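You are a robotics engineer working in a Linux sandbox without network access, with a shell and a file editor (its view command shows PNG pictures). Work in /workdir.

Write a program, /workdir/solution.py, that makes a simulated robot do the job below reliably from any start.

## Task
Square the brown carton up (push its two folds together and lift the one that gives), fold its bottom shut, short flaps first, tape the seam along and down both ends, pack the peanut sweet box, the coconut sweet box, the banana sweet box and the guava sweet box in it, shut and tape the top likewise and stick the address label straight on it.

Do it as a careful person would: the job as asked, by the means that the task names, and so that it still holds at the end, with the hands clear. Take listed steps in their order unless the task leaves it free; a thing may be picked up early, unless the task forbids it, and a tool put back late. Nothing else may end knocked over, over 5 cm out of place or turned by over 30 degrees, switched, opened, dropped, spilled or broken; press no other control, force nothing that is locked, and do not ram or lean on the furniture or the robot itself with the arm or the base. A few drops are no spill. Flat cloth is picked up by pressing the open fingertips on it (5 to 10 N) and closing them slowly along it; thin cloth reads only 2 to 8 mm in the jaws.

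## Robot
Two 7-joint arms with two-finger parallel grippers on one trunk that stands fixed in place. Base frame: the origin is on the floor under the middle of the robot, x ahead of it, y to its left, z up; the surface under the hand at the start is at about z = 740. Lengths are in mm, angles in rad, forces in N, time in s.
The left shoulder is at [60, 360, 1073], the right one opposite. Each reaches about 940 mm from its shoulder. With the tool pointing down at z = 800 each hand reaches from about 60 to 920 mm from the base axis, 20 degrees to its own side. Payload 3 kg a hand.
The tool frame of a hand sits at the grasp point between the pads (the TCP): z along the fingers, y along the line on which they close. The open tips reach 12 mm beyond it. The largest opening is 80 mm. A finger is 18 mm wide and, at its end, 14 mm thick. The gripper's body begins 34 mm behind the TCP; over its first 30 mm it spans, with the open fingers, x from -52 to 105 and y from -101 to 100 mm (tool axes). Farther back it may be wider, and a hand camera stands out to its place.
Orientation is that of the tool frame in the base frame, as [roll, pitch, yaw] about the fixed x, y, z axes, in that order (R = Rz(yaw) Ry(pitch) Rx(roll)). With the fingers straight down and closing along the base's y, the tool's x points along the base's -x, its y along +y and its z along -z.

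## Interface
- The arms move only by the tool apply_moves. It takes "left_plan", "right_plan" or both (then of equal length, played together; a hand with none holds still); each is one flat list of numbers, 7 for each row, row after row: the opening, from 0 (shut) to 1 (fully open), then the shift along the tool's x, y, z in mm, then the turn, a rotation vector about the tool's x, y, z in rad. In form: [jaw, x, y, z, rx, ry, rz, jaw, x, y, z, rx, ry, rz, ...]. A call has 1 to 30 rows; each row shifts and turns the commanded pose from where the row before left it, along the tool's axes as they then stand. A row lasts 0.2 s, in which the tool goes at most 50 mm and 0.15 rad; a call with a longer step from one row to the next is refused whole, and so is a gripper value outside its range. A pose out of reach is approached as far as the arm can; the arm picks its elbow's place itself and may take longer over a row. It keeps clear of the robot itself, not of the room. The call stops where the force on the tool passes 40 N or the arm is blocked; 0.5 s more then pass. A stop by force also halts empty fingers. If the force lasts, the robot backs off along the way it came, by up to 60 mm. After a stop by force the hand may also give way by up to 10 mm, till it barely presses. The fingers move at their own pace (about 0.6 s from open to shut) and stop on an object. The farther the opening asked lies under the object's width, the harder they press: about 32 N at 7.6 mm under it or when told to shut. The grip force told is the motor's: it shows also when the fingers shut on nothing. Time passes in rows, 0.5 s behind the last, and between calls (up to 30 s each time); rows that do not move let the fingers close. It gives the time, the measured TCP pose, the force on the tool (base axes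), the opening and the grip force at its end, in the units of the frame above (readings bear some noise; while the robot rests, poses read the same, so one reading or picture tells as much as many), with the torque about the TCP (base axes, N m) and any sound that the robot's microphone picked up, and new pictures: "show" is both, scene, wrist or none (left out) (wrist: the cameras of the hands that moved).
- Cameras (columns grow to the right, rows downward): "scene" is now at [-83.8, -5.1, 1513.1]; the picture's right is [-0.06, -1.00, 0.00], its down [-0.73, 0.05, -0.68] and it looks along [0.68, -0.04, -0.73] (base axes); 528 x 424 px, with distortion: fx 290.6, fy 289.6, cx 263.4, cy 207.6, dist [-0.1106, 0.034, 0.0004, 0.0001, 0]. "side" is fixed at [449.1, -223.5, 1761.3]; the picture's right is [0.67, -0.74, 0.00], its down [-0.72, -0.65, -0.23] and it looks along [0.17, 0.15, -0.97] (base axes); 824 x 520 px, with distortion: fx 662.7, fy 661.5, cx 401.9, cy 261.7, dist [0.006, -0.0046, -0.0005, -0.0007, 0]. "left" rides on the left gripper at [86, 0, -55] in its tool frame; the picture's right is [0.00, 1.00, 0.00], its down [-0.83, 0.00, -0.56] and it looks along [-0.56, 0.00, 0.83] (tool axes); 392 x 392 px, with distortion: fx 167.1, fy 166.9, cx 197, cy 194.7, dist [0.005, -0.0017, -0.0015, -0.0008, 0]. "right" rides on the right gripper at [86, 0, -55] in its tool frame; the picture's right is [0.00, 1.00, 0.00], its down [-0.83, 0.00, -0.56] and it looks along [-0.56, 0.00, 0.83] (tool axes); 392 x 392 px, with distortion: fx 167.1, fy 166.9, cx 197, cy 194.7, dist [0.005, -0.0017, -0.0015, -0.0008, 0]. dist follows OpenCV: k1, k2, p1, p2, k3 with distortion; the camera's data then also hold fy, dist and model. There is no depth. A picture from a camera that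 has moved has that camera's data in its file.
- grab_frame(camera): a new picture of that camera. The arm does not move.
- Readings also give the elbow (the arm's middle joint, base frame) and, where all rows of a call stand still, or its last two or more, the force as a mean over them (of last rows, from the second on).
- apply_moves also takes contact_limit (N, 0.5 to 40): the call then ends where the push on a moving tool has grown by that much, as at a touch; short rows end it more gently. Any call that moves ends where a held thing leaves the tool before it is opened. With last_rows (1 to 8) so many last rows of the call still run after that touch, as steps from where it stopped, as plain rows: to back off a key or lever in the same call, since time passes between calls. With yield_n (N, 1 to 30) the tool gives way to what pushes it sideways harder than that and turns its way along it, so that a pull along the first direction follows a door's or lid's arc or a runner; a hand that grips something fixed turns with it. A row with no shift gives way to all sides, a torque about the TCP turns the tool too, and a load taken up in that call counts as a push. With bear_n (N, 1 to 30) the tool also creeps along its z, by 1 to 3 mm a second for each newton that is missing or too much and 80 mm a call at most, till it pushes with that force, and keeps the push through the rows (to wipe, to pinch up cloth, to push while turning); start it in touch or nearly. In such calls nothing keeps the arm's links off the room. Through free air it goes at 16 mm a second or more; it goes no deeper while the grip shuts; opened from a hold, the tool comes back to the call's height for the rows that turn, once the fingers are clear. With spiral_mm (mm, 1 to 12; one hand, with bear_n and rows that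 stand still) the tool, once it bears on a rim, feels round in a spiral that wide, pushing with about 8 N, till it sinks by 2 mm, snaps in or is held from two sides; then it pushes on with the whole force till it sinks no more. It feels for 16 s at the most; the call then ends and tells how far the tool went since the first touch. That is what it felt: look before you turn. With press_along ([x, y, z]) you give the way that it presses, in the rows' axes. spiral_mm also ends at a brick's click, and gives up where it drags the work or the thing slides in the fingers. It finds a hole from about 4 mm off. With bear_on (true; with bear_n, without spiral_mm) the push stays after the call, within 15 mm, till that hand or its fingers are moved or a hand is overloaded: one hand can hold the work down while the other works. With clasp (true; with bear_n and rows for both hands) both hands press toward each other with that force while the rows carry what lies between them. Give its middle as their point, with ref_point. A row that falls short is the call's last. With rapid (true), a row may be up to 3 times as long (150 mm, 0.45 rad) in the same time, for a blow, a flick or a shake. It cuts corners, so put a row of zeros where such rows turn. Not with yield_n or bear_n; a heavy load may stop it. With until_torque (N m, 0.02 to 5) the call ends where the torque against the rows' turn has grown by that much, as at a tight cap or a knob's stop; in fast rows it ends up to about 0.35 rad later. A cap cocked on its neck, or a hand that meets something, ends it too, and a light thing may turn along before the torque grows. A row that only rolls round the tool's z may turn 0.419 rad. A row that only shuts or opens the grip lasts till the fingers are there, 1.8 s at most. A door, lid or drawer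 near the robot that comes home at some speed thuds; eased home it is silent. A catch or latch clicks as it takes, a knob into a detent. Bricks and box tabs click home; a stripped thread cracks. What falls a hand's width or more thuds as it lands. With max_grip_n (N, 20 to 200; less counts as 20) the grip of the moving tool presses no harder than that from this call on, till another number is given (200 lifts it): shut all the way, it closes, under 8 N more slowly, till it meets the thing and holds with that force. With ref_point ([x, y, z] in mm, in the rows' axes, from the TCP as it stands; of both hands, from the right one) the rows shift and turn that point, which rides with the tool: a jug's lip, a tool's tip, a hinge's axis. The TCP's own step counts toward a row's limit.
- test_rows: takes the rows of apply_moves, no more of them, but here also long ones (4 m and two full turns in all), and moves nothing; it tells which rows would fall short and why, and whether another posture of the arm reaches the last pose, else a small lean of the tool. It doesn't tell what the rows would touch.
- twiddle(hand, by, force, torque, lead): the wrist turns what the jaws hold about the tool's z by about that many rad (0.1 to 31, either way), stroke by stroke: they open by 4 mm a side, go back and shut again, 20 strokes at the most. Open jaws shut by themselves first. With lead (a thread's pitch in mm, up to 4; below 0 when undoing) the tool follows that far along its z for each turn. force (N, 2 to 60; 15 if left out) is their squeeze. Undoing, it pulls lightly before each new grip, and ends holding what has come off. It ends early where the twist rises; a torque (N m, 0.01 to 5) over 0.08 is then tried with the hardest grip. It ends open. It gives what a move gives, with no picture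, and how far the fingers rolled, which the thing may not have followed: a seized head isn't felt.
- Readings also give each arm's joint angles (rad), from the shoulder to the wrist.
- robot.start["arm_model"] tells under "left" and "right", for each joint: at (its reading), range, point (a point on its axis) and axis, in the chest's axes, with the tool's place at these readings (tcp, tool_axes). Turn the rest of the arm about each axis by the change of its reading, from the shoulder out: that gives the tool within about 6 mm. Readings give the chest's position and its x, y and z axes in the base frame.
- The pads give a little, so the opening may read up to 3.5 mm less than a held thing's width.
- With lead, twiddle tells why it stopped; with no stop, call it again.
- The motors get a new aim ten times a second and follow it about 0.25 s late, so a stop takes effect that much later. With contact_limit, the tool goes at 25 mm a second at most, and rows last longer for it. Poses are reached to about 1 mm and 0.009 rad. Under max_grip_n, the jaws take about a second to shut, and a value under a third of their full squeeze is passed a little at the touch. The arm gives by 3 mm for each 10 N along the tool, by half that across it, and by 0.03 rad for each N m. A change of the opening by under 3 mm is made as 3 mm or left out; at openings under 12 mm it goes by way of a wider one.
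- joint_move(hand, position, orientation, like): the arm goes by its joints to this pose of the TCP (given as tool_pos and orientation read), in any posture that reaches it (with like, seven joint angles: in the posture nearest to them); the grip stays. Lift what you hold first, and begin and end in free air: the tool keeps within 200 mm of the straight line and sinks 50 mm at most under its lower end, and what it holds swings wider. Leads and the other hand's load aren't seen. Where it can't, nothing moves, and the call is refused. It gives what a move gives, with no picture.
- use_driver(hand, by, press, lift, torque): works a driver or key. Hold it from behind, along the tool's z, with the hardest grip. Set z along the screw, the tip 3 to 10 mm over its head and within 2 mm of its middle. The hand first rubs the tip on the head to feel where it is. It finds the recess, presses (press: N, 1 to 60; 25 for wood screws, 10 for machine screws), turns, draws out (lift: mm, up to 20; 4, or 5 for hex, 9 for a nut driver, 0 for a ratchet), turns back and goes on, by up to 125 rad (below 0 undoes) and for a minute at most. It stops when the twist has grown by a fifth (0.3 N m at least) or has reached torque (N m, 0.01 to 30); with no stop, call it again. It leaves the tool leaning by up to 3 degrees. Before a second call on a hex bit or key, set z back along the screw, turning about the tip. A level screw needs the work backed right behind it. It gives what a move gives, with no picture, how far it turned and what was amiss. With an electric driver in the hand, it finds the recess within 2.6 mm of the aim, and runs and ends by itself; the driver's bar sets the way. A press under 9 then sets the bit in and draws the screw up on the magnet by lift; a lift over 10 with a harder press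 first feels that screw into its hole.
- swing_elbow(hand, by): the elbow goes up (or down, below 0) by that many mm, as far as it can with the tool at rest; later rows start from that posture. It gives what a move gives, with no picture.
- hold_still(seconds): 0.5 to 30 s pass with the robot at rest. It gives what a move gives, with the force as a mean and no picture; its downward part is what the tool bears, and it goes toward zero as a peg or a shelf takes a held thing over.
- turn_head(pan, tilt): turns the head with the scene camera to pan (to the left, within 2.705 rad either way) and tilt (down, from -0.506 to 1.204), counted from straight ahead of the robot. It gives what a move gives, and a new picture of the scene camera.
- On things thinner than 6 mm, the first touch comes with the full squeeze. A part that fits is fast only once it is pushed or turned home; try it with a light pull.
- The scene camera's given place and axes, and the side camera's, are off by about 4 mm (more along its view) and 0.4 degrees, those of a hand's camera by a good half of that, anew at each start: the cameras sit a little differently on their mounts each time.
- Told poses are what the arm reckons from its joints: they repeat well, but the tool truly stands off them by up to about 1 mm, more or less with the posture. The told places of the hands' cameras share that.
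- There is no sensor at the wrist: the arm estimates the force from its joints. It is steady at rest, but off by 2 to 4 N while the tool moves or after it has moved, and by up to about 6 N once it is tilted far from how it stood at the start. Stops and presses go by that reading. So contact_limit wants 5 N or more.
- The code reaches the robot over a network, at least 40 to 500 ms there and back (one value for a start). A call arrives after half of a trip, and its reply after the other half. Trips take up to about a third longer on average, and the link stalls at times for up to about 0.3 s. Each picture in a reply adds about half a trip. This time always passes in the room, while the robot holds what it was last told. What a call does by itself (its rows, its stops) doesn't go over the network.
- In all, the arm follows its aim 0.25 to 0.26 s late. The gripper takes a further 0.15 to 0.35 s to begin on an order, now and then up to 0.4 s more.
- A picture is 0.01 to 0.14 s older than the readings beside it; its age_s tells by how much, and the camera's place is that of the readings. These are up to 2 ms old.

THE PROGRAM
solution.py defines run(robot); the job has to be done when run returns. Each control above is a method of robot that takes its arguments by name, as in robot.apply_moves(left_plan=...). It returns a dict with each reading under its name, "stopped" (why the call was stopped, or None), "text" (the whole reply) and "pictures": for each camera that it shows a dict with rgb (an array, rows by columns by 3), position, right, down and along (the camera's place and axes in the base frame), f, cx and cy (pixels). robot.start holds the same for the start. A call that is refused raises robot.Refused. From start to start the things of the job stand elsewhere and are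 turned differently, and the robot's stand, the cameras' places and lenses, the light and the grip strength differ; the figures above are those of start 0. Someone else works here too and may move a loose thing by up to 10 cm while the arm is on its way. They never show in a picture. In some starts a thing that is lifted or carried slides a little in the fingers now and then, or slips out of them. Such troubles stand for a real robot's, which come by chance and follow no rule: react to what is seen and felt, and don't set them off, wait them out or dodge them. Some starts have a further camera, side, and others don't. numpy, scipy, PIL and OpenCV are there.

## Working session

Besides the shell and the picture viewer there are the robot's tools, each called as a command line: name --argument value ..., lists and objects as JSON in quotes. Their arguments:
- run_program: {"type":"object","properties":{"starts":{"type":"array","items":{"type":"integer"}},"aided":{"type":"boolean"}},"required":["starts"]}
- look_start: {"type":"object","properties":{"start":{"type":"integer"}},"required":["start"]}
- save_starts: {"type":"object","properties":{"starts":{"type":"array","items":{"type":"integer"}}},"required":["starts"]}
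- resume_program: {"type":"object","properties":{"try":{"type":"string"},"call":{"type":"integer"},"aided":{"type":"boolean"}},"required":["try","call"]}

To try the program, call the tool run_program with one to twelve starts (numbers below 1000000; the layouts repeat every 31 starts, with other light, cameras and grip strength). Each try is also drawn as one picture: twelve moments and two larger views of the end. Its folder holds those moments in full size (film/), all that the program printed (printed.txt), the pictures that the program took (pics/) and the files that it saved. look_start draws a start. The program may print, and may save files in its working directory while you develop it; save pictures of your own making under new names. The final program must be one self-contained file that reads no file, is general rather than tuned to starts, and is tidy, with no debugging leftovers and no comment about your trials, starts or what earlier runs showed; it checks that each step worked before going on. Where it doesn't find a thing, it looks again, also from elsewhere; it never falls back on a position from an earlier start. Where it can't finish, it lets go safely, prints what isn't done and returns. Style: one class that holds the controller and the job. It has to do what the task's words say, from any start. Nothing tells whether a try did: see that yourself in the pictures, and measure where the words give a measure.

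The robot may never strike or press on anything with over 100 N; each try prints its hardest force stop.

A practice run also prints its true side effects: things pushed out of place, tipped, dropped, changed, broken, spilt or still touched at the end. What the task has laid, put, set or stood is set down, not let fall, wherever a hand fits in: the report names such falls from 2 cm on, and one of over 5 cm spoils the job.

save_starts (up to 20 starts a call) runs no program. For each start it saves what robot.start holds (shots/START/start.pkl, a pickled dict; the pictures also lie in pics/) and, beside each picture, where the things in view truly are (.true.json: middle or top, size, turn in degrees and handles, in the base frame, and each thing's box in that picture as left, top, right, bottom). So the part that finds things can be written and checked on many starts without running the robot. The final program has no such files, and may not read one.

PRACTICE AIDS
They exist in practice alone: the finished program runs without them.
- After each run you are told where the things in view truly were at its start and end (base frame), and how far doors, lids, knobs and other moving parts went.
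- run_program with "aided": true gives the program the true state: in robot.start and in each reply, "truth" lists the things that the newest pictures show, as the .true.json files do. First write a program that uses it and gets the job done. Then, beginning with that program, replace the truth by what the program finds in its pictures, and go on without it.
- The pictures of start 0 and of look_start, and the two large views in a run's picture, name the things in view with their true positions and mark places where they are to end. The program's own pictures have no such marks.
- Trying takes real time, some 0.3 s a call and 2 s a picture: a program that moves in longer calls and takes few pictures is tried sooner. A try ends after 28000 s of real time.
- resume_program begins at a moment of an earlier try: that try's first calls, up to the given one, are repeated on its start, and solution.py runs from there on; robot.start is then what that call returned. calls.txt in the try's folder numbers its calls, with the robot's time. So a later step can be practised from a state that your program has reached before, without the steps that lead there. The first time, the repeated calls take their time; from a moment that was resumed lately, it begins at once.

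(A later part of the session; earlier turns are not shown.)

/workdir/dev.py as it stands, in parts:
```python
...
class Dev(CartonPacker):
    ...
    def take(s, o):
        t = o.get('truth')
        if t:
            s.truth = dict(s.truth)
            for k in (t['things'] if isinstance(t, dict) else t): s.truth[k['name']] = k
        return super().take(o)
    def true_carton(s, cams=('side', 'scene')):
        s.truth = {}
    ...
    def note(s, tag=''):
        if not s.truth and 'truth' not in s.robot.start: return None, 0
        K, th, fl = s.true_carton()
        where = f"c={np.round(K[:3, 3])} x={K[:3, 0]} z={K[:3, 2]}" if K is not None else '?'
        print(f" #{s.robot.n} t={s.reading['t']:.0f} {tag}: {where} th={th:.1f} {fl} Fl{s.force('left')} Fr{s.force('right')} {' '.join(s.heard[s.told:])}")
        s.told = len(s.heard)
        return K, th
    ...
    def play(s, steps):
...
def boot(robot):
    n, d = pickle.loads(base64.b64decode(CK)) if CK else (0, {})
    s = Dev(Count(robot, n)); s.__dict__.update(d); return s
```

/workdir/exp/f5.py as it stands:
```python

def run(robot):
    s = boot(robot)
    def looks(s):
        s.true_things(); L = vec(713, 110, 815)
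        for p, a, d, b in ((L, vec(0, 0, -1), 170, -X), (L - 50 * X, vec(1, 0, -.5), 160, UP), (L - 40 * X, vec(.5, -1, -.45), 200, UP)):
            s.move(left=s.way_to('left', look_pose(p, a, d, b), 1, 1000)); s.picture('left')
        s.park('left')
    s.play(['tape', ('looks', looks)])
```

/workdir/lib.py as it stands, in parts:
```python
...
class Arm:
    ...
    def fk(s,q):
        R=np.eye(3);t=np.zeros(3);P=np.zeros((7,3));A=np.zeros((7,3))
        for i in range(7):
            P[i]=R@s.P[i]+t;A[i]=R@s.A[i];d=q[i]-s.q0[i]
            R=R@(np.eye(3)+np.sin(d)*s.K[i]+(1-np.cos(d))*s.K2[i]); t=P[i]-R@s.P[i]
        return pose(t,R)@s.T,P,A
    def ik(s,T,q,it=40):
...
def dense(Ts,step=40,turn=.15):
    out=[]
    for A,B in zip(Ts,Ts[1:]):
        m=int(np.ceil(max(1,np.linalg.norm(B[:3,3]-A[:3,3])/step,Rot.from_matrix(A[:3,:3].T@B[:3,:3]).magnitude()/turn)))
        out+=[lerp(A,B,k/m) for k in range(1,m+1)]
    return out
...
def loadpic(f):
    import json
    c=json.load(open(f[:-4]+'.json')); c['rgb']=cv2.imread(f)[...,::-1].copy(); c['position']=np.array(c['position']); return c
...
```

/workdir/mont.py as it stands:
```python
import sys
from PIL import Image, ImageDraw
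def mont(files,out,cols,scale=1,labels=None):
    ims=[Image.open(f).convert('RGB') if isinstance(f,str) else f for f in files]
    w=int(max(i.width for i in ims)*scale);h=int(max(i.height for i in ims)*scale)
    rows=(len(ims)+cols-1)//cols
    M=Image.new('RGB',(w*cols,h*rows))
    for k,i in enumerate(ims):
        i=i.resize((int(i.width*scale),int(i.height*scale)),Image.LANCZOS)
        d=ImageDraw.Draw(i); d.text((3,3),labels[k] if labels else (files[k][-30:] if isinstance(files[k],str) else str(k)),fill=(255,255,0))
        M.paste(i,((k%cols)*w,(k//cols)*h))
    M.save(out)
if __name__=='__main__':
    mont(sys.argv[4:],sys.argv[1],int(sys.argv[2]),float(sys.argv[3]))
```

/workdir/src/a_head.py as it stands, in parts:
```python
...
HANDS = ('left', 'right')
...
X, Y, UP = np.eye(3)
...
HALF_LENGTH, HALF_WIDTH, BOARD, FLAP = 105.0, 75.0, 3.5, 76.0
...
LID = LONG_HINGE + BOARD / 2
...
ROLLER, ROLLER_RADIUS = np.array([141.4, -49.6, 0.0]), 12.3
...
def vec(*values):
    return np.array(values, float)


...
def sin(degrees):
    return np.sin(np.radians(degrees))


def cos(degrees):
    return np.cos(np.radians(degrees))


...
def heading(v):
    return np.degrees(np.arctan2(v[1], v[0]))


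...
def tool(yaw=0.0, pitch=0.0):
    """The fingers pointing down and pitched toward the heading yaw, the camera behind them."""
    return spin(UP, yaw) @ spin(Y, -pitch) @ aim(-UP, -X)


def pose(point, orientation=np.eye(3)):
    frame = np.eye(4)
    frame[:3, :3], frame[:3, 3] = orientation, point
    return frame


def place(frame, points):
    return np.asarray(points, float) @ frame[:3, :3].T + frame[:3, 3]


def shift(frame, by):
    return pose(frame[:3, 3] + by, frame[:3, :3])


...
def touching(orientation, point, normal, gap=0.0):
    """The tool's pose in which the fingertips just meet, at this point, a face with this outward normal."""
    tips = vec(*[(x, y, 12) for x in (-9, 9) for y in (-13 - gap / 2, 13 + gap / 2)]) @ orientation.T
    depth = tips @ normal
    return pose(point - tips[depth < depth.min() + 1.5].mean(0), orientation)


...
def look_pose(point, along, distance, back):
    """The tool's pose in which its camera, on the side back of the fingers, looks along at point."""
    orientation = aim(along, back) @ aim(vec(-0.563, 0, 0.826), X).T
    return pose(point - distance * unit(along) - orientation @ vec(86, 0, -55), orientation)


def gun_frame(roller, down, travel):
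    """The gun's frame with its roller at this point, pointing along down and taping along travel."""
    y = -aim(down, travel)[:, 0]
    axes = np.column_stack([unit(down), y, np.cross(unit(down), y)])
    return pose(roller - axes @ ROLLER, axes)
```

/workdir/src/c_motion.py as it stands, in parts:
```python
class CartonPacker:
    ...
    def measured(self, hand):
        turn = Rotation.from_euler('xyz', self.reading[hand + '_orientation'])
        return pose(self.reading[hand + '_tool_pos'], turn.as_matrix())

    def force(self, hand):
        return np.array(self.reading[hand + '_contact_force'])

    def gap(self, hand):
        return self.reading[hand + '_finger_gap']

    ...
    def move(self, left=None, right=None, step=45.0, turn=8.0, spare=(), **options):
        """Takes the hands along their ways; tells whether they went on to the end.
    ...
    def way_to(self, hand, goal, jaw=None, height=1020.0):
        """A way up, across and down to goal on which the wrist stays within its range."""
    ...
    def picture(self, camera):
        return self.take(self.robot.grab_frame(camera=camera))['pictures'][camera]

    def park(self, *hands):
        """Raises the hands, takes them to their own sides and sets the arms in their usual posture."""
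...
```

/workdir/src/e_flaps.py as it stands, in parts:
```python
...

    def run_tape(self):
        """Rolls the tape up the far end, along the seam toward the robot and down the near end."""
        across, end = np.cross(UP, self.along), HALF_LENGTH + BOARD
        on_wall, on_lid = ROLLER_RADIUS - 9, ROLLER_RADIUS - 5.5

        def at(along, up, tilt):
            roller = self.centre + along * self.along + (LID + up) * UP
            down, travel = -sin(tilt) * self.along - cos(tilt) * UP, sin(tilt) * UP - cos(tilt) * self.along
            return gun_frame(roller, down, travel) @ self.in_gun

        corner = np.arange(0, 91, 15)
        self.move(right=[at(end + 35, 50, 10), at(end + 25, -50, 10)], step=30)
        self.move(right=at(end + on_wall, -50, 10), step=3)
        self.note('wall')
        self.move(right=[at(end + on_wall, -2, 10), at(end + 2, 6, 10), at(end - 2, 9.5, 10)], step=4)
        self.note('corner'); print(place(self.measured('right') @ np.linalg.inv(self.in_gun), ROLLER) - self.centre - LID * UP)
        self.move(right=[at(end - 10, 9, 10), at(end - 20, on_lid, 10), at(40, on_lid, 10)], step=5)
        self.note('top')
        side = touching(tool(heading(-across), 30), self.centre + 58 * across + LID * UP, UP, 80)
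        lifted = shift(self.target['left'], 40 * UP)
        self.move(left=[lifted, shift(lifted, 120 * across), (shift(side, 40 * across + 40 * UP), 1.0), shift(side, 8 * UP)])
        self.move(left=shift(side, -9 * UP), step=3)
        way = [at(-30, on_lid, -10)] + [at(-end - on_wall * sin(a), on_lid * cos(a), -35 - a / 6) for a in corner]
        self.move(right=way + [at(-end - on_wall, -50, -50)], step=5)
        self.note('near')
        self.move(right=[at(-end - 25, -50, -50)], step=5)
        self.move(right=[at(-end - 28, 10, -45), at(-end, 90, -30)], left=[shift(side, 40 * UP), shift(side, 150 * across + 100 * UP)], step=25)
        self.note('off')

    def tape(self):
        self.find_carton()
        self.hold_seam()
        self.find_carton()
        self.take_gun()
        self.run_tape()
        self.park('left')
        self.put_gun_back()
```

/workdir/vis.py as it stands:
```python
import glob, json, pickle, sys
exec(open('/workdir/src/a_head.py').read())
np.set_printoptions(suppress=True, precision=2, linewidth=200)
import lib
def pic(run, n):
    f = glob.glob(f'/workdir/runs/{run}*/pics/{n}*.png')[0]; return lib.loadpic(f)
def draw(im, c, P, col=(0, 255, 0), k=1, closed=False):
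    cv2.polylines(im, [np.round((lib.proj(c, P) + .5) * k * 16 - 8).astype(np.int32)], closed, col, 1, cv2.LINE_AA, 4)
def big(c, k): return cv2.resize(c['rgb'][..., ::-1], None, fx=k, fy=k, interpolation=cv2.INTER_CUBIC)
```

resume_program --try "068_start22" --call 523 --aided true

```text
start 22: the program ran to its end; ended at 771 s after 76 calls; force stops 0; side effects: none; picture: runs/072_start22/film.png
truly, at the start (base frame, mm): brown carton middle [556.0, -105.0, 742.0], turned -90.0 degrees; peanut sweet box middle [448.0, 73.0, 759.0], turned -55.0 degrees; brown carton inside top [512.0, -105.0, 818.0], turned -90.0 degrees; coconut sweet box middle [478.0, 246.0, 757.0], turned -126.0 degrees; banana sweet box middle [556.0, 143.0, 755.0], turned -169.0 degrees; guava sweet box middle [770.0, 1.0, 758.0], turned 15.0 degrees; address label middle [713.0, 110.0, 815.0], turned -90.0 degrees; brown carton back top flap middle [644.0, -256.0, 751.0], turned to 0.0 degrees (shut 90.0, open 0.0); brown carton back wall middle [555.0, -255.0, 751.0], turned to 178.0 degrees (shut 90.0, open 0.0); label feeder middle [746.0, 110.0, 777.0], turned -90.0 degrees; brown carton back bottom flap middle [466.0, -255.0, 751.0], turned to 0.0 degrees (shut 90.0, open 0.0); brown carton front top flap middle [645.0, -106.0, 742.0], turned to 0.0 degrees (shut 90.0, open 0.0); brown carton left top flap middle [641.0, -76.0, 748.0], turned to 0.0 degrees (shut 90.0, open 0.0); brown carton left wall middle [556.0, -75.0, 748.0], turned to 2.0 degrees (shut 90.0, open 0.0); brown carton front bottom flap middle [467.0, -105.0, 742.0], turned to 0.0 degrees (shut 90.0, open 0.0); red tape gun middle [614.0, -566.0, 769.0], turned 10.0 degrees
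truly, at the end (base frame, mm): brown carton middle [547.0, -144.0, 792.0], turned 2.0 degrees; address label middle [713.0, 110.0, 815.0], turned -90.0 degrees; brown carton back top flap middle [554.0, -260.0, 843.0], turned to 90.3 degrees (shut 90.0, open 0.0); brown carton left top flap middle [482.0, -223.0, 839.0], turned to 90.0 degrees (shut 90.0, open 0.0); brown carton back wall middle [555.0, -298.0, 792.0], turned to 91.2 degrees (shut 90.0, open 0.0); brown carton left wall middle [444.0, -225.0, 792.0], turned to 88.8 degrees (shut 90.0, open 0.0); red tape gun middle [614.0, -570.0, 769.0], turned 10.0 degrees; brown carton front top flap middle [548.0, -182.0, 843.0], turned to 90.3 degrees (shut 90.0, open 0.0); brown carton right top flap middle [620.0, -219.0, 839.0], turned to 90.0 degrees (shut 90.0, open 0.0); brown carton right wall middle [658.0, -217.0, 792.0], turned to 88.8 degrees (shut 90.0, open 0.0)
truly, parts that move: brown carton back top flap turns from 90 (shut) to 0 (open) degrees: 0 at the start, 0 to 90.3 on the way, 90.3 at the end; brown carton back wall turns from 90 (shut) to 0 (open) degrees: 178 at the start, 91.2 to 178 on the way, 91.2 at the end; brown carton back bottom flap turns from 90 (shut) to 0 (open) degrees: 0 at the start, 0 to 90 on the way, 90 at the end; brown carton front top flap turns from 90 (shut) to 0 (open) degrees: 0 at the start, 0 to 90.3 on the way, 90.3 at the end; brown carton left top flap turns from 90 (shut) to 0 (open) degrees: 0 at the start, 0 to 90 on the way, 90 at the end; brown carton left wall turns from 90 (shut) to 0 (open) degrees: 2 at the start, 2 to 88.8 on the way, 88.8 at the end; brown carton front bottom flap turns from 90 (shut) to 0 (open) degrees: 0 at the start, 0 to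 0 on the way, 0 at the end; brown carton right top flap turns from 90 (shut) to 0 (open) degrees: 87.9 at the start, 87.9 to 90 on the way, 90 at the end
STEP tape call 523 t 667
 #524 t=667 find: c=[ 551. -221.  792.] x=[1.   0.03 0.  ] z=[-0.  0.  1.] th=88.8 kB=90 kt=52 ft=52 lt=88 rB=90 rt=88 Fl[ 0.3 -0.9  0.1] Fr[-0.9  1.1 -0.2] 
 #533 t=679 find: c=[ 551. -221.  792.] x=[1.   0.04 0.  ] z=[-0. -0.  1.] th=88.8 kt=90 ft=90 lt=90 rB=90 rt=90 Fl[-1.1 -0.4  8.5] Fr[-0.3  1.4  0.9] 
  feel 3.0 1.5327185335497688 0.7000000000000002
  feel 0.0 1.7922481372221455 7.5
  gun up centre [-0.1 -0.5  0.1] handle [-93.1 -17.7  -0.5] droop -0.4 [-1.6  1.1 -4.6] [-0.822, 0.855, 0.445, 1.491, 1.278, 1.963, 0.963]
 #557 t=704 wall: c=[ 551. -221.  792.] x=[ 1.    0.03 -0.  ] z=[0. 0. 1.] th=88.8 kt=90 ft=90 lt=90 rt=90 Fl[-1.2  0.5  9. ] Fr[ 5.   0.  -4.9] rip snap rip snap rip snap rip
 #560 t=708 corner: c=[ 551. -221.  792.] x=[1.   0.04 0.  ] z=[0. 0. 1.] th=88.8 kt=90 ft=90 lt=90 rt=90 Fl[-1.2  0.5  9.1] Fr[ 2.2  1.7 -3.6] snap rip rip rip
[110.23   1.42   9.37]
 #563 t=712 top: c=[ 551. -221.  792.] x=[ 1.    0.03 -0.  ] z=[0. 0. 1.] th=88.8 kt=90 ft=90 lt=90 rt=90 Fl[-0.3 -0.3  8. ] Fr[0.8 0.5 8. ] rip rip
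 #574 t=737 near: c=[ 551. -221.  792.] x=[1.   0.04 0.  ] z=[0. 0. 1.] th=88.8 kt=90 ft=90 lt=90 rt=90 Fl[-0.8  1.7 16. ] Fr[-2.5 -0.7 12.2] rip rip rip rip rip rip rip rip rip
 #579 t=742 off: c=[ 551. -221.  792.] x=[1.   0.04 0.  ] z=[0. 0. 1.] th=88.8 kt=90 ft=90 lt=90 rt=90 Fl[ 0.6 -3.6 -1.3] Fr[-2.4  0.4 -4.9] 
  gun down centre [4.1 0.1 1.6] handle [-90.2 -17.3   0.2] droop -0.9 [-1.6  1.9 -4.8] [-0.515, 0.67, 0.14, 1.881, -0.351, 0.937, -0.304]
STEP looks call 595 t 770
TROUBLE out of reach: left hand would fall short: row 11, 12, 13 (row 11: the arm is stretched; short by 28.0 mm and 0.0 rad; no clear posture reaches the last pose from here; it does with the tool turned by [0.0, -0.524, 0.0] rad about the base axes)
 #599 t=770 trouble: c=[ 551. -221.  792.] x=[1.   0.04 0.  ] z=[0. 0. 1.] th=88.8 kt=90 ft=90 lt=90 rt=90 Fl[-0.1 -0.1 -1.9] Fr[-1.5  0.7 -1.5] snap
left [ 430.   339.7 1060.1] [0.021, -0.539, 0.033, 2.63, 0.017, 1.052, 0.04]
right [ 431.4 -461.5 1061. ] [-0.515, -0.501, 0.237, 2.585, 0.12, 1.054, -0.367]
```

```bash
cd /workdir && ls runs/072*/pics | grep png | tr '\n' ' '; ls runs/072*/film; f=$(ls runs/072*/pics/*side.png | tail -5 | head -4); python3 mont.py v/m.png 2 0.9 $f
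```

```text
593_side.png 602_side.png 603_side.png 604_scene.png 621_right.png 626_side.png 629_side.png 632_side.png 644_side.png 649_side.png 660_right.png 667_side.png 668_scene.png 670_side.png 00_666s.png
01_666s.png
02_679s.png
03_679s.png
04_717s.png
05_717s.png
06_760s.png
07_760s.png
08_770s.png
09_770s.png
10_771s.png
11_771s.png
```

View /workdir/v/m.png

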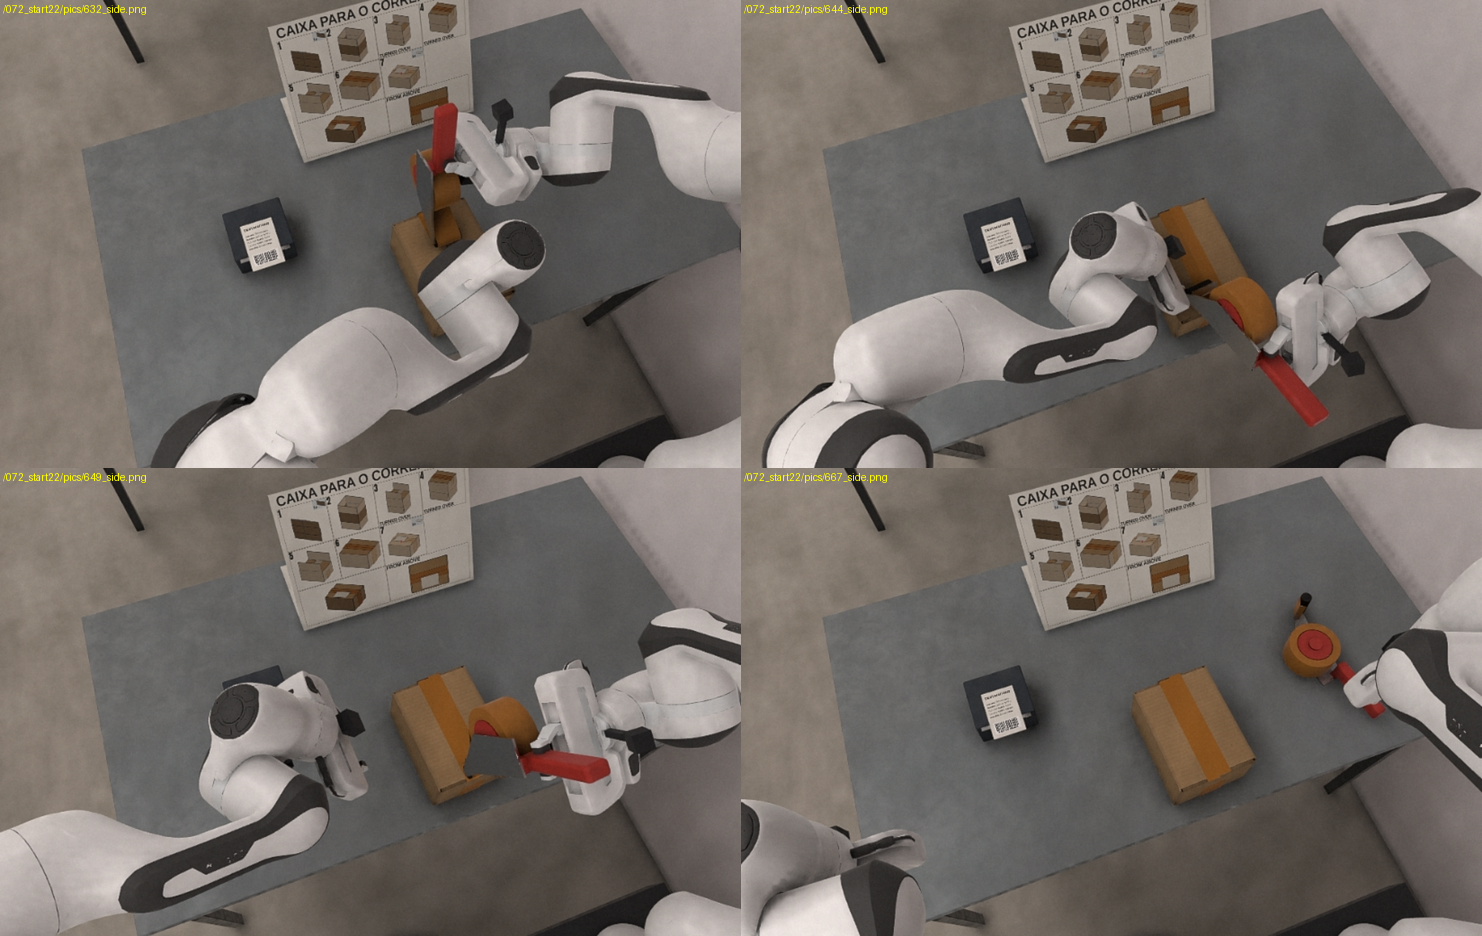

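```bash
cd /workdir && python3 - <<'E'
p='dev.py'; s=open(p).read()
s=s.replace('''        return super().take(o)
''','''        with open('log.txt', 'a') as f:
            f.write(f"{s.robot.n} t={o.get('t')} " + ' | '.join(f"{h[0]} {o.get(h + '_tool_pos')} F{o.get(h + '_contact_force')} g{o.get(h + '_finger_gap')} q{o.get(h + '_joint angles')}" for h in HANDS) + f" {o.get('heard') or ''} {o.get('stopped') or ''}\\n")
        return super().take(o)
''')
open(p,'w').write(s)
E
python3 - <<'E'
exec(open('/workdir/vis.py').read())
import kin
cen=vec(551,-221,792.75); al=X
for pitch in (-20,-10,0):
  ing=pose((-40,-17.5,7),tool(0,pitch))
  def at(a,u,t): return gun_frame(cen+a*al+(LID+u)*UP,-sin(t)*al-cos(t)*UP,sin(t)*UP-cos(t)*al)@ing
  q=np.array([-0.822, 0.855, 0.445, 1.491, 1.278, 1.963, 0.963]); A=kin.ARM['right']
  for T in lib.dense([at(130,50,10),at(112,-50,10)]): q,n=A.ik(T,q)
  prev=T
  for w in ((112,-50,10),(40,7,10),(-30,7,-10),(-108,7,-35),(-112,0,-50),(-112,-50,-50),(-112,-40,-45)):
    for T in lib.dense([prev,at(*w)]): q,n=A.ik(T,q)
    prev=T; F,P,Ax=A.fk(q)
    print(pitch,w,q,round(n,3),'flange',place(F,(0,0,-210)),'wrist',P[5],'axis',Ax[5],'elbow',P[3])
E
```

```text
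-20 (112, -50, 10) [-0.529  0.966  0.514  1.585  1.413  1.605  0.898] 0.0 flange [ 713.638 -425.336  897.838] wrist [ 655.04  -441.345  961.559] axis [ 0.742 -0.267  0.615] elbow [ 340.05  -476.714 1193.47 ]
-20 (40, 7, 10) [-0.65   0.683  0.568  1.933  1.472  1.639  0.833] 0.0 flange [ 641.635 -425.336  954.839] wrist [ 587.388 -442.829 1021.929] axis [ 0.783 -0.253  0.568] elbow [ 288.394 -478.081 1274.143]
-20 (-30, 7, -10) [-0.783  0.429  0.599  2.301  1.379  1.8    0.356] 0.0 flange [ 533.584 -425.335  965.985] wrist [ 489.784 -450.773 1037.953] axis [ 0.866 -0.119  0.486] elbow [ 229.707 -463.459 1331.978]
-20 (-108, 7, -35) [-0.883  0.17   0.601  2.659  1.175  1.917 -0.272] 0.0 flange [ 406.448 -425.337  960.669] wrist [ 379.69  -451.535 1040.287] axis [0.934 0.092 0.345] elbow [ 172.538 -423.592 1372.792]
-20 (-112, 0, -50) [-0.889  0.183  0.594  2.727  1.053  1.842 -0.618] 0.0 flange [ 375.698 -425.341  940.521] wrist [ 356.157 -447.078 1023.508] axis [0.941 0.198 0.275] elbow [ 174.421 -427.82  1371.148]
-20 (-112, -50, -50) [-0.863  0.394  0.556  2.677  0.982  1.695 -0.681] 0.0 flange [ 375.694 -425.336  890.524] wrist [ 361.467 -445.912  974.878] axis [0.953 0.215 0.215] elbow [ 213.854 -473.036 1337.82 ]
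-20 (-112, -40, -45) [-0.868  0.347  0.568  2.67   1.029  1.753 -0.564] 0.0 flange [ 384.219 -425.337  905.678] wrist [ 367.489 -447.971  989.039] axis [0.953 0.183 0.242] elbow [ 205.418 -463.196 1346.465]
-10 (112, -50, 10) [-0.5    0.889  0.48   1.594  1.33   1.526  0.941] 0.0 flange [ 719.778 -434.81   932.659] wrist [ 658.703 -440.915  995.774] axis [ 0.718 -0.14   0.682] elbow [ 333.908 -466.492 1215.106]
-10 (40, 7, 10) [-0.612  0.601  0.529  1.931  1.397  1.562  0.885] 0.0 flange [ 647.774 -434.81   989.66 ] wrist [ 590.346 -441.595 1056.04 ] axis [ 0.756 -0.134  0.641] elbow [ 278.08  -462.233 1293.349]
-10 (-30, 7, -10) [-0.746  0.294  0.564  2.343  1.385  1.707  0.397] 0.0 flange [ 527.443 -434.809 1000.806] wrist [ 480.023 -446.004 1074.095] axis [ 0.842 -0.067  0.535] elbow [ 205.968 -435.02  1355.209]
-10 (-108, 7, -35) [-0.833 -0.017  0.547  2.747  1.27   1.862 -0.227] 0.0 flange [ 386.169 -434.811  989.633] wrist [ 353.759 -446.793 1070.55 ] axis [0.925 0.039 0.377] elbow [ 135.472 -379.506 1390.042]
-10 (-112, 0, -50) [-0.844  0.004  0.536  2.831  1.177  1.806 -0.595] 0.0 flange [ 348.615 -434.813  963.25 ] wrist [ 325.046 -444.558 1047.457] axis [0.955 0.097 0.28 ] elbow [ 139.399 -386.163 1388.598]
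-10 (-112, -50, -50) [-0.839  0.235  0.523  2.783  1.118  1.646 -0.689] 0.0 flange [ 348.611 -434.812  913.249] wrist [ 333.081 -443.69   999.397] axis [0.976 0.11  0.189] elbow [ 186.146 -438.888 1363.594]
-10 (-112, -40, -45) [-0.84   0.175  0.535  2.773  1.155  1.703 -0.557] 0.0 flange [ 359.219 -434.812  930.679] wrist [ 339.828 -444.873 1015.908] axis [0.968 0.092 0.232] elbow [ 174.642 -425.047 1371.679]
0 (112, -50, 10) [-0.464  0.82   0.447  1.599  1.238  1.451  0.994] 0.0 flange [ 726.11 -438.    968.57] wrist [ 661.837 -435.061 1028.67 ] axis [ 0.683 -0.     0.731] elbow [ 327.712 -454.367 1234.193]
0 (40, 7, 10) [-0.564  0.527  0.49   1.924  1.311  1.487  0.944] 0.0 flange [ 654.106 -438.    1025.572] wrist [ 592.89  -435.061 1088.777] axis [ 0.718 -0.     0.696] elbow [ 268.113 -445.965 1309.353]
0 (-30, 7, -10) [-0.69   0.167  0.523  2.379  1.381  1.604  0.447] 0.0 flange [ 521.11  -437.999 1036.718] wrist [ 469.923 -435.061 1108.25 ] axis [ 0.813 -0.     0.582] elbow [ 180.898 -406.618 1372.651]
0 (-108, 7, -35) [-0.751 -0.205  0.477  2.834  1.36   1.783 -0.157] 0.0 flange [ 365.257 -438.002 1019.504] wrist [ 326.737 -435.064 1098.556] axis [ 0.899 -0.     0.439] elbow [  91.13  -337.415 1397.23 ]
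0 (-112, 0, -50) [-0.765 -0.187  0.461  2.94   1.306  1.756 -0.541] 0.0 flange [ 320.69  -438.003  986.689] wrist [ 292.176 -435.067 1069.873] axis [ 0.946 -0.     0.325] elbow [  95.404 -343.274 1397.144]
0 (-112, -50, -50) [-0.78   0.063  0.477  2.891  1.267  1.602 -0.678] 0.0 flange [ 320.683 -438.005  936.685] wrist [ 303.82  -435.068 1022.99 ] axis [ 0.981 -0.     0.193] elbow [ 152.676 -398.623 1383.655]
0 (-112, -40, -45) [-0.776 -0.008  0.486  2.879  1.292  1.651 -0.527] 0.0 flange [ 333.439 -438.004  956.463] wrist [ 311.055 -435.066 1041.501] axis [ 0.967 -0.     0.256] elbow [ 137.016 -381.743 1389.523]
```

```bash
cd /workdir && python3 - <<'E'
p='src/e_flaps.py'; s=open(p).read()
s=s.replace('''        self.move(right=way + [at(-end - on_wall, -50, -50)], step=5)
''','''        self.move(right=way, step=5)
        for z in (-15, -30, -40, -50):
            self.move(right=at(-end - on_wall, z, -50), step=5)
            print(z, place(self.measured('right') @ np.linalg.inv(self.in_gun), ROLLER) - self.centre - LID * UP); self.gun_note(z); self.picture('scene')
''')
open(p,'w').write(s)
E
sed -i 's/(L, vec(0, 0, -1), 170, -X)/(L, vec(.3, 0, -1), 170, -X)/' exp/f5.py; ./mk exp/f5.py 068 end 523
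```

```text
try 068_start22 call 523 ['523 667.1 s joint_move\n']
```

resume_program --try "068_start22" --call 523 --aided true

```text
start 22: the program ran to its end; ended at 779 s after 94 calls; force stops 0; side effects: none; picture: runs/073_start22/film.png
truly, at the start (base frame, mm): brown carton middle [556.0, -105.0, 742.0], turned -90.0 degrees; peanut sweet box middle [448.0, 73.0, 759.0], turned -55.0 degrees; brown carton inside top [512.0, -105.0, 818.0], turned -90.0 degrees; coconut sweet box middle [478.0, 246.0, 757.0], turned -126.0 degrees; banana sweet box middle [556.0, 143.0, 755.0], turned -169.0 degrees; guava sweet box middle [770.0, 1.0, 758.0], turned 15.0 degrees; address label middle [713.0, 110.0, 815.0], turned -90.0 degrees; brown carton back top flap middle [644.0, -256.0, 751.0], turned to 0.0 degrees (shut 90.0, open 0.0); brown carton back wall middle [555.0, -255.0, 751.0], turned to 178.0 degrees (shut 90.0, open 0.0); label feeder middle [746.0, 110.0, 777.0], turned -90.0 degrees; brown carton back bottom flap middle [466.0, -255.0, 751.0], turned to 0.0 degrees (shut 90.0, open 0.0); brown carton front top flap middle [645.0, -106.0, 742.0], turned to 0.0 degrees (shut 90.0, open 0.0); brown carton left top flap middle [641.0, -76.0, 748.0], turned to 0.0 degrees (shut 90.0, open 0.0); brown carton left wall middle [556.0, -75.0, 748.0], turned to 2.0 degrees (shut 90.0, open 0.0); brown carton front bottom flap middle [467.0, -105.0, 742.0], turned to 0.0 degrees (shut 90.0, open 0.0); red tape gun middle [614.0, -566.0, 769.0], turned 10.0 degrees
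truly, at the end (base frame, mm): brown carton middle [445.0, -152.0, 792.0], turned 3.0 degrees; address label middle [713.0, 110.0, 815.0], turned -90.0 degrees; label feeder middle [746.0, 110.0, 777.0], turned -90.0 degrees; brown carton back top flap middle [454.0, -267.0, 843.0], turned to 90.3 degrees (shut 90.0, open 0.0); brown carton back wall middle [457.0, -305.0, 792.0], turned to 91.2 degrees (shut 90.0, open 0.0); brown carton left top flap middle [382.0, -231.0, 839.0], turned to 90.0 degrees (shut 90.0, open 0.0); brown carton right top flap middle [520.0, -225.0, 839.0], turned to 90.0 degrees (shut 90.0, open 0.0); brown carton front top flap middle [448.0, -190.0, 843.0], turned to 90.1 degrees (shut 90.0, open 0.0); brown carton left wall middle [344.0, -234.0, 792.0], turned to 88.8 degrees (shut 90.0, open 0.0); red tape gun middle [618.0, -569.0, 769.0], turned 10.0 degrees; brown carton right wall middle [558.0, -223.0, 792.0], turned to 88.8 degrees (shut 90.0, open 0.0); leaflet middle [1004.0, -240.0, 873.0], turned -90.0 degrees
truly, parts that move: brown carton back top flap turns from 90 (shut) to 0 (open) degrees: 0 at the start, 0 to 90.3 on the way, 90.3 at the end; brown carton back wall turns from 90 (shut) to 0 (open) degrees: 178 at the start, 91.2 to 178 on the way, 91.2 at the end; brown carton back bottom flap turns from 90 (shut) to 0 (open) degrees: 0 at the start, 0 to 90 on the way, 90 at the end; brown carton front top flap turns from 90 (shut) to 0 (open) degrees: 0 at the start, 0 to 90.3 on the way, 90.1 at the end; brown carton left top flap turns from 90 (shut) to 0 (open) degrees: 0 at the start, 0 to 90 on the way, 90 at the end; brown carton left wall turns from 90 (shut) to 0 (open) degrees: 2 at the start, 2 to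 88.8 on the way, 88.8 at the end; brown carton front bottom flap turns from 90 (shut) to 0 (open) degrees: 0 at the start, 0 to 0 on the way, 0 at the end; brown carton right top flap turns from 90 (shut) to 0 (open) degrees: 87.9 at the start, 87.9 to 90 on the way, 90 at the end
.] x=[1.   0.03 0.  ] z=[-0.  0.  1.] th=88.8 kB=90 kt=52 ft=52 lt=88 rB=90 rt=88 Fl[ 0.3 -0.9  0.1] Fr[-0.9  1.1 -0.2] 
 #533 t=679 find: c=[ 551. -221.  792.] x=[1.   0.04 0.  ] z=[-0. -0.  1.] th=88.8 kt=90 ft=90 lt=90 rB=90 rt=90 Fl[-1.  -0.3  8.8] Fr[-0.3  1.4  0.9] 
  feel 3.0 2.1767644827701815 0.6000000000000005
  feel 0.0 1.4462746706756207 8.0
  gun up centre [-0.4  0.2  0.8] handle [-93.4 -17.    0.1] droop -0.4 [-2.   1.2 -4.7] [-0.834, 0.862, 0.466, 1.489, 1.267, 1.955, 0.97]
 #557 t=704 wall: c=[ 551. -221.  792.] x=[ 1.    0.03 -0.  ] z=[0. 0. 1.] th=88.8 kt=90 ft=90 lt=90 rt=90 Fl[-1.   0.1  8.8] Fr[ 5.1  0.1 -4.4] rip snap rip
 #560 t=708 corner: c=[ 551. -221.  792.] x=[1.   0.04 0.  ] z=[0. 0. 1.] th=88.8 kt=90 ft=90 lt=90 rt=90 Fl[-1.   0.3  9.3] Fr[ 3.1  2.3 -4.1] snap rip rip rip
[110.67   0.57   7.69]
 #563 t=712 top: c=[ 551. -221.  792.] x=[ 1.    0.03 -0.  ] z=[0. 0. 1.] th=88.8 kt=90 ft=90 lt=90 rt=90 Fl[-0.1 -0.5  8.2] Fr[12.3 -1.5 21.8] 
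-15 [-107.36   -4.8    -8.32]
  gun -15 centre [ 2.4  8.6 -1.9] handle [-86.6 -25.5   1.4] droop 2.1 [-1.1  1.7  6.6] [-0.916, 0.248, 0.606, 2.693, 0.983, 1.808, -0.649]
-30 [-106.18   -5.88  -21.83]
  gun -30 centre [-0.8 11.6 -1.5] handle [-86.1 -28.4   1. ] droop 1.6 [-4.  -1.8  8.5] [-0.909, 0.304, 0.593, 2.683, 0.96, 1.761, -0.677]
-40 [-105.2    -6.67  -31.03]
  gun -40 centre [-1.8 14.2 -2.1] handle [-85.9 -30.6   1.5] droop 2.4 [-2.4 -1.1  8.5] [-0.902, 0.34, 0.583, 2.674, 0.946, 1.733, -0.693]
-50 [-105.1    -7.38  -39.98]
  gun -50 centre [-3.3 17.1 -1.6] handle [-84.9 -32.7   2.1] droop 2.6 [-2.5 -1.8 10.8] [-0.895, 0.379, 0.571, 2.663, 0.932, 1.709, -0.709]
 #590 t=741 near: c=[ 451. -228.  792.] x=[ 1.    0.05 -0.  ] z=[0. 0. 1.] th=88.8 kt=90 ft=90 lt=90 rt=90 Fl[-1.8  0.5 14.9] Fr[-2.5 -1.8 10.8] rip rip rip rip rip
 #595 t=746 off: c=[ 451. -228.  792.] x=[ 1.    0.05 -0.  ] z=[-0.  0.  1.] th=88.8 kt=90 ft=90 lt=90 rt=90 Fl[ 3.3 -2.2 -1.1] Fr[-2.5 -0.6 -4.3] rip rip
  gun down centre [ 7.6 -0.5 -0.4] handle [-85.7 -17.7  -1.8] droop -0.9 [-0.6  2.1 -4.3] [-0.534, 0.674, 0.161, 1.874, -0.36, 0.949, -0.304]
STEP looks call 611 t 775
TROUBLE the left hand would meet the table
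 #617 t=778 trouble: c=[ 451. -228.  792.] x=[ 1.    0.05 -0.  ] z=[-0.  0.  1.] th=88.8 kt=90 ft=90 lt=90 rt=90 Fl[-0.2 -0.2  0.6] Fr[-1.4  1.1 -0.3] snap
left [729.  110.  899.3] [0.234, 0.937, 0.164, 1.04, -0.024, 1.459, 0.36]
right [ 430.2 -461.9 1060.9] [-0.511, -0.506, 0.23, 2.59, 0.122, 1.051, -0.368]
```

```bash
cd /workdir && grep -E "rip|snap" runs/073*/log.txt | sed -E 's/ l \[.*\| r/ r/; s/q\[[^]]*\]//' ; sed -n '14,36p' runs/073*/log.txt | sed -E 's/ l \[.*\| r/ r/; s/q\[[^]]*\]//'; python3 - <<'E'
exec(open('/workdir/vis.py').read())
a=big(pic('072',668),4)[500:1150,900:1700]; b=big(pic('072',667),3)[350:1000,1200:2200]
cv2.imwrite('v/m.png',np.hstack([a,b]))
E
```

```text
556 t=704.1 r [728.9, -224.5, 969.0] F[5.1, 0.1, -4.4] g22.2  rip, snap, rip 
559 t=708.3 r [722.4, -224.6, 1028.1] F[3.1, 2.3, -4.1] g22.2  snap, rip, rip, rip 
571 t=732.7 r [360.5, -235.3, 1018.9] F[-0.9, 0.6, 0.9] g23.8  rip, rip, rip 
575 t=736.9 r [319.7, -236.4, 974.5] F[-1.1, 1.7, 6.6] g25.4  rip 
583 t=739.7 r [319.5, -237.4, 949.7] F[-2.4, -1.1, 8.5] g28.9  rip 
592 t=743.1 r [298.9, -238.4, 939.5] F[-1.2, -1.6, 7.1] g30.4  rip 
594 t=746.2 r [380.1, -234.3, 1109.7] F[-2.5, -0.6, -4.3] g21.8  rip 
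600 t=758.7 r [682.2, -450.1, 964.2] F[-1.6, 0.6, -4.2] g21.8  snap 
545 t=695.1 r [682.9, -450.4, 939.6] F[-2.0, 0.9, -3.3] g21.8   
547 t=696.2 r [682.4, -449.4, 935.8] F[-1.8, 1.6, -4.1] g21.8   
549 t=697.2 r [683.4, -449.6, 935.0] F[-1.7, 1.0, 3.3] g21.8   
551 t=698.6 r [683.4, -449.1, 1065.1] F[-2.0, 1.2, -4.7] g21.8   
552 t=None l None FNone gNone qNone | r None FNone gNone qNone  
554 t=701.8 r [749.4, -223.2, 967.9] F[-0.8, 1.3, -4.7] g21.8   
556 t=704.1 r [728.9, -224.5, 969.0] F[5.1, 0.1, -4.4] g22.2  rip, snap, rip 
557 t=None l None FNone gNone qNone | r None FNone gNone qNone  
559 t=708.3 r [722.4, -224.6, 1028.1] F[3.1, 2.3, -4.1] g22.2  snap, rip, rip, rip 
560 t=None l None FNone gNone qNone | r None FNone gNone qNone  
562 t=712.1 r [659.3, -226.1, 1036.4] F[12.3, -1.5, 21.8] g28.5   
563 t=None l None FNone gNone qNone | r None FNone gNone qNone  
565 t=717.5 r [655.4, -226.9, 1024.4] F[-2.2, -0.2, -5.6] g21.8   
567 t=719.4 r [655.2, -226.7, 1024.6] F[-2.0, -0.6, -5.6] g21.8   
569 t=726.0 r [509.0, -232.0, 1036.5] F[6.8, -0.7, -1.0] g26.1   
571 t=732.7 r [360.5, -235.3, 1018.9] F[-0.9, 0.6, 0.9] g23.8  rip, rip, rip 
573 t=735.6 r [320.3, -236.9, 988.9] F[-0.3, -0.6, 4.0] g23.4   
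575 t=736.9 r [319.7, -236.4, 974.5] F[-1.1, 1.7, 6.6] g25.4  rip 
576 t=None l None FNone gNone qNone | r None FNone gNone qNone  
577 t=None l None FNone gNone qNone | r None FNone gNone qNone  
579 t=738.4 r [319.3, -236.9, 959.6] F[-4.0, -1.8, 8.5] g27.3   
580 t=None l None FNone gNone qNone | r None FNone gNone qNone  
581 t=None l None FNone gNone qNone | r None FNone gNone qNone  
```

View /workdir/v/m.png

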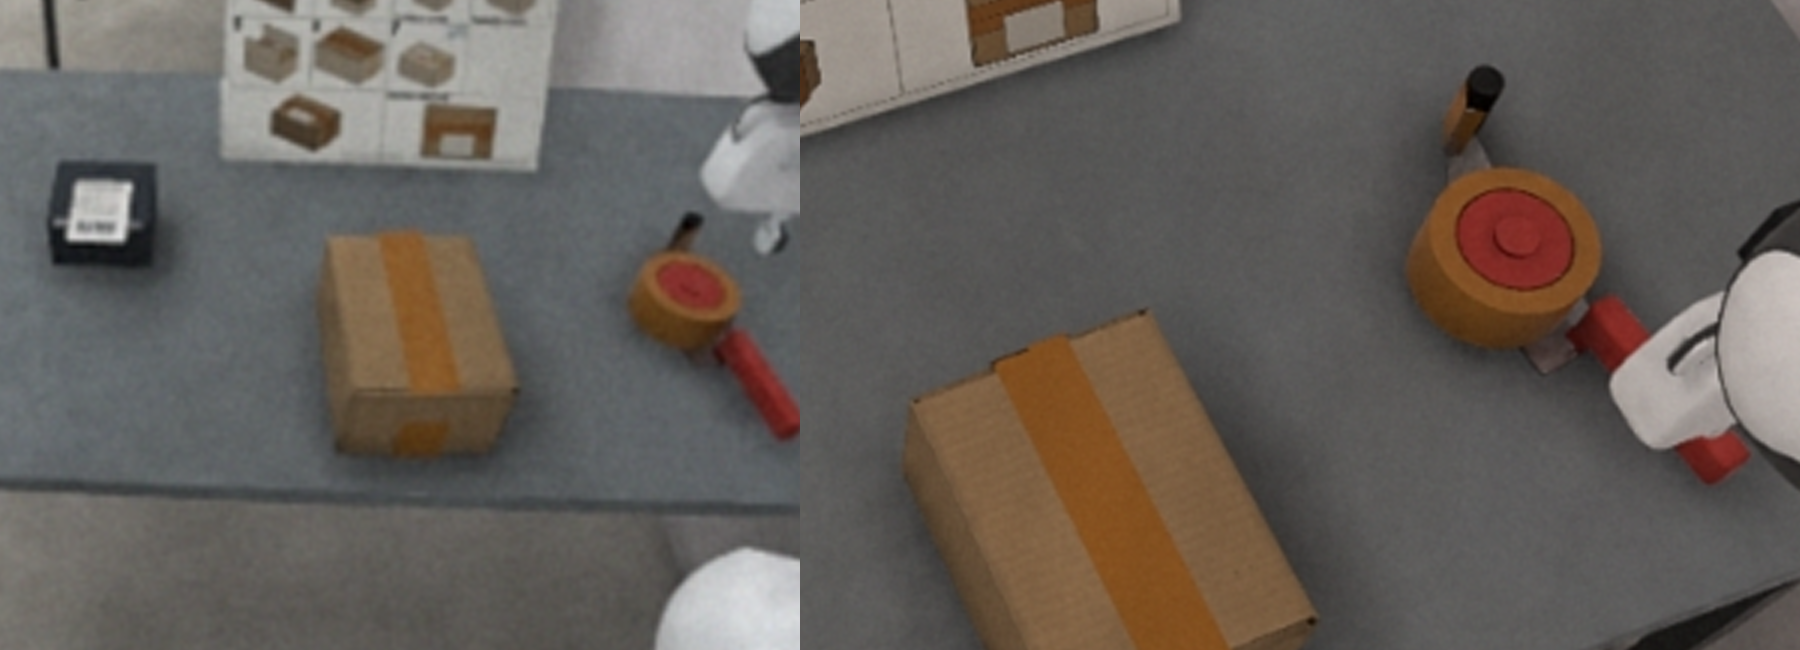

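```bash
cd /workdir && python3 - <<'E'
exec(open('/workdir/vis.py').read())
import lib
c=lib.loadpic(glob.glob('shots/7/pics/*side.png')[0]); 
best=None
ims=[]
for s in (7,26):
    c=lib.loadpic(glob.glob(f'shots/{s}/pics/*side.png')[0]); ims.append(cv2.resize(c['rgb'][...,::-1],None,fx=1,fy=1))
cv2.imwrite('v/m2.png',np.hstack(ims))
c=pic('071',611); cv2.imwrite('v/m.png',big(pic('071',608),4)[600:1400,1000:])
E
ls v | head -50
```

```text
a.png
b.png
lay0.png
lay1.png
m.png
m2.png
```

View /workdir/v/m2.png

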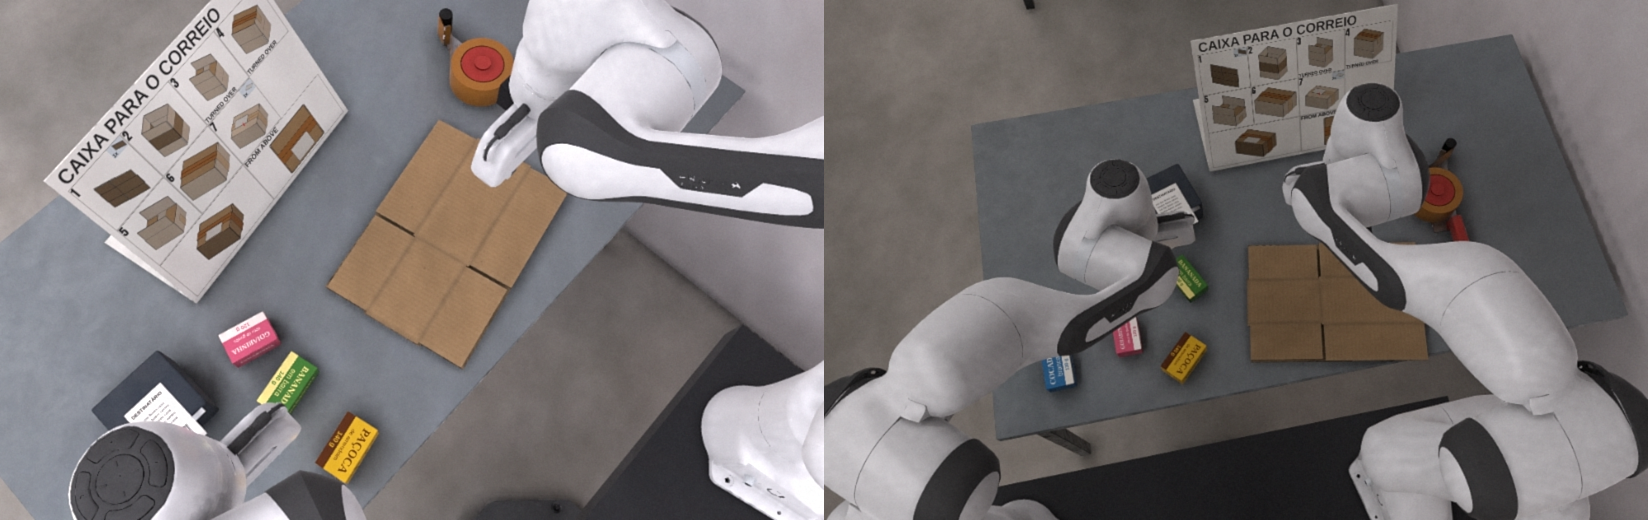

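```bash
cd /workdir && python3 - <<'E'
p='src/e_flaps.py'; s=open(p).read()
old=s[s.index("    def run_tape"):s.index("    def tape(self)")]
new='''    def run_tape(self, ex=0, ez=0):
        """Rolls the tape up the far end, along the seam toward the robot and down the near end.

        The roller is aimed a few mm inside the card, and less so at the two edges, where it would jam.
        """
        across, end = np.cross(UP, self.along), HALF_LENGTH + BOARD

        def at(along, up, tilt):
            roller = self.centre + (along + ex) * self.along + (LID + up + ez) * UP
            down, travel = -sin(tilt) * self.along - cos(tilt) * UP, sin(tilt) * UP - cos(tilt) * self.along
            return gun_frame(roller, down, travel) @ self.in_gun

        def go(*stages, step=5):
            self.move(right=[at(*stage) for stage in stages], step=step)
            print(stages[-1], np.round(place(self.measured('right') @ np.linalg.inv(self.in_gun), ROLLER) - self.centre - LID * UP, 1), self.force('right'), self.gap('right'), self.heard[self.told:]); self.told = len(self.heard)

        go((end + 35, 50, 0), (end + 25, -48, 0), step=30)
        go((end + 14, -48, 0), (end + 3, -44, 0), step=3)
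        go((end + 3, 3, 0))
        go((end + 2, 10, 0), (end - 2, 12, 0), step=3)
        go((end - 12, 9.5, 0), (end - 22, 7.5, 0), (45, 7.5, 0))
        side = touching(tool(heading(-across), 30), self.centre + 58 * across + LID * UP, UP, 80)
        lifted = shift(self.target['left'], 40 * UP)
        self.move(left=[lifted, shift(lifted, 120 * across), (shift(side, 40 * across + 40 * UP), 1.0), shift(side, 8 * UP)])
        self.move(left=shift(side, -9 * UP), step=3)
        go((-30, 7, -15), (-end, 6, -45))
        go((-end - 10, 5, -48), (-end - 11, -1, -50), step=3)
        go((-end - 7, -9, -50), (-end - 4, -16, -50), step=3)
        go((-end - 4, -48, -50))
        go((-end - 25, -48, -50))
        self.move(right=[at(-end - 28, 10, -45), at(-end, 90, -30)], left=[shift(side, 40 * UP), shift(side, 150 * across + 100 * UP)], step=25)
        self.note('off')

'''
s=s.replace(old,new); open(p,'w').write(s)
E
cat > exp/f5.py <<'E'

def run(robot):
    s = boot(robot)
    def looks(s):
        s.true_things(); L = vec(713, 110, 815)
        for h, p, a, d, b in (('right', vec(970, -240, 830), vec(1, 0, -.5), 230, UP), ('right', s.centre + 108 * X, vec(-.5, .8, -.9), 200, -Y), ('right', s.centre - 108 * X, vec(.8, .3, -.9), 200, -X),
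                           ('left', L, vec(.3, 0, -1), 170, -X), ('left', L - 50 * X, vec(1, 0, -.9), 150, -X), ('left', L - 40 * X, vec(.3, -1, -.8), 170, Y)):
            try: s.move(**{h: s.way_to(h, look_pose(p, a, d, b), 1, 1000)}); s.picture(h)
            except Trouble as e: print(str(e)[:100])
        s.park(*HANDS)
    s.play(['tape', ('looks', looks)])
E
./mk exp/f5.py 068 end 523
```

```text
try 068_start22 call 523 ['523 667.1 s joint_move\n']
```

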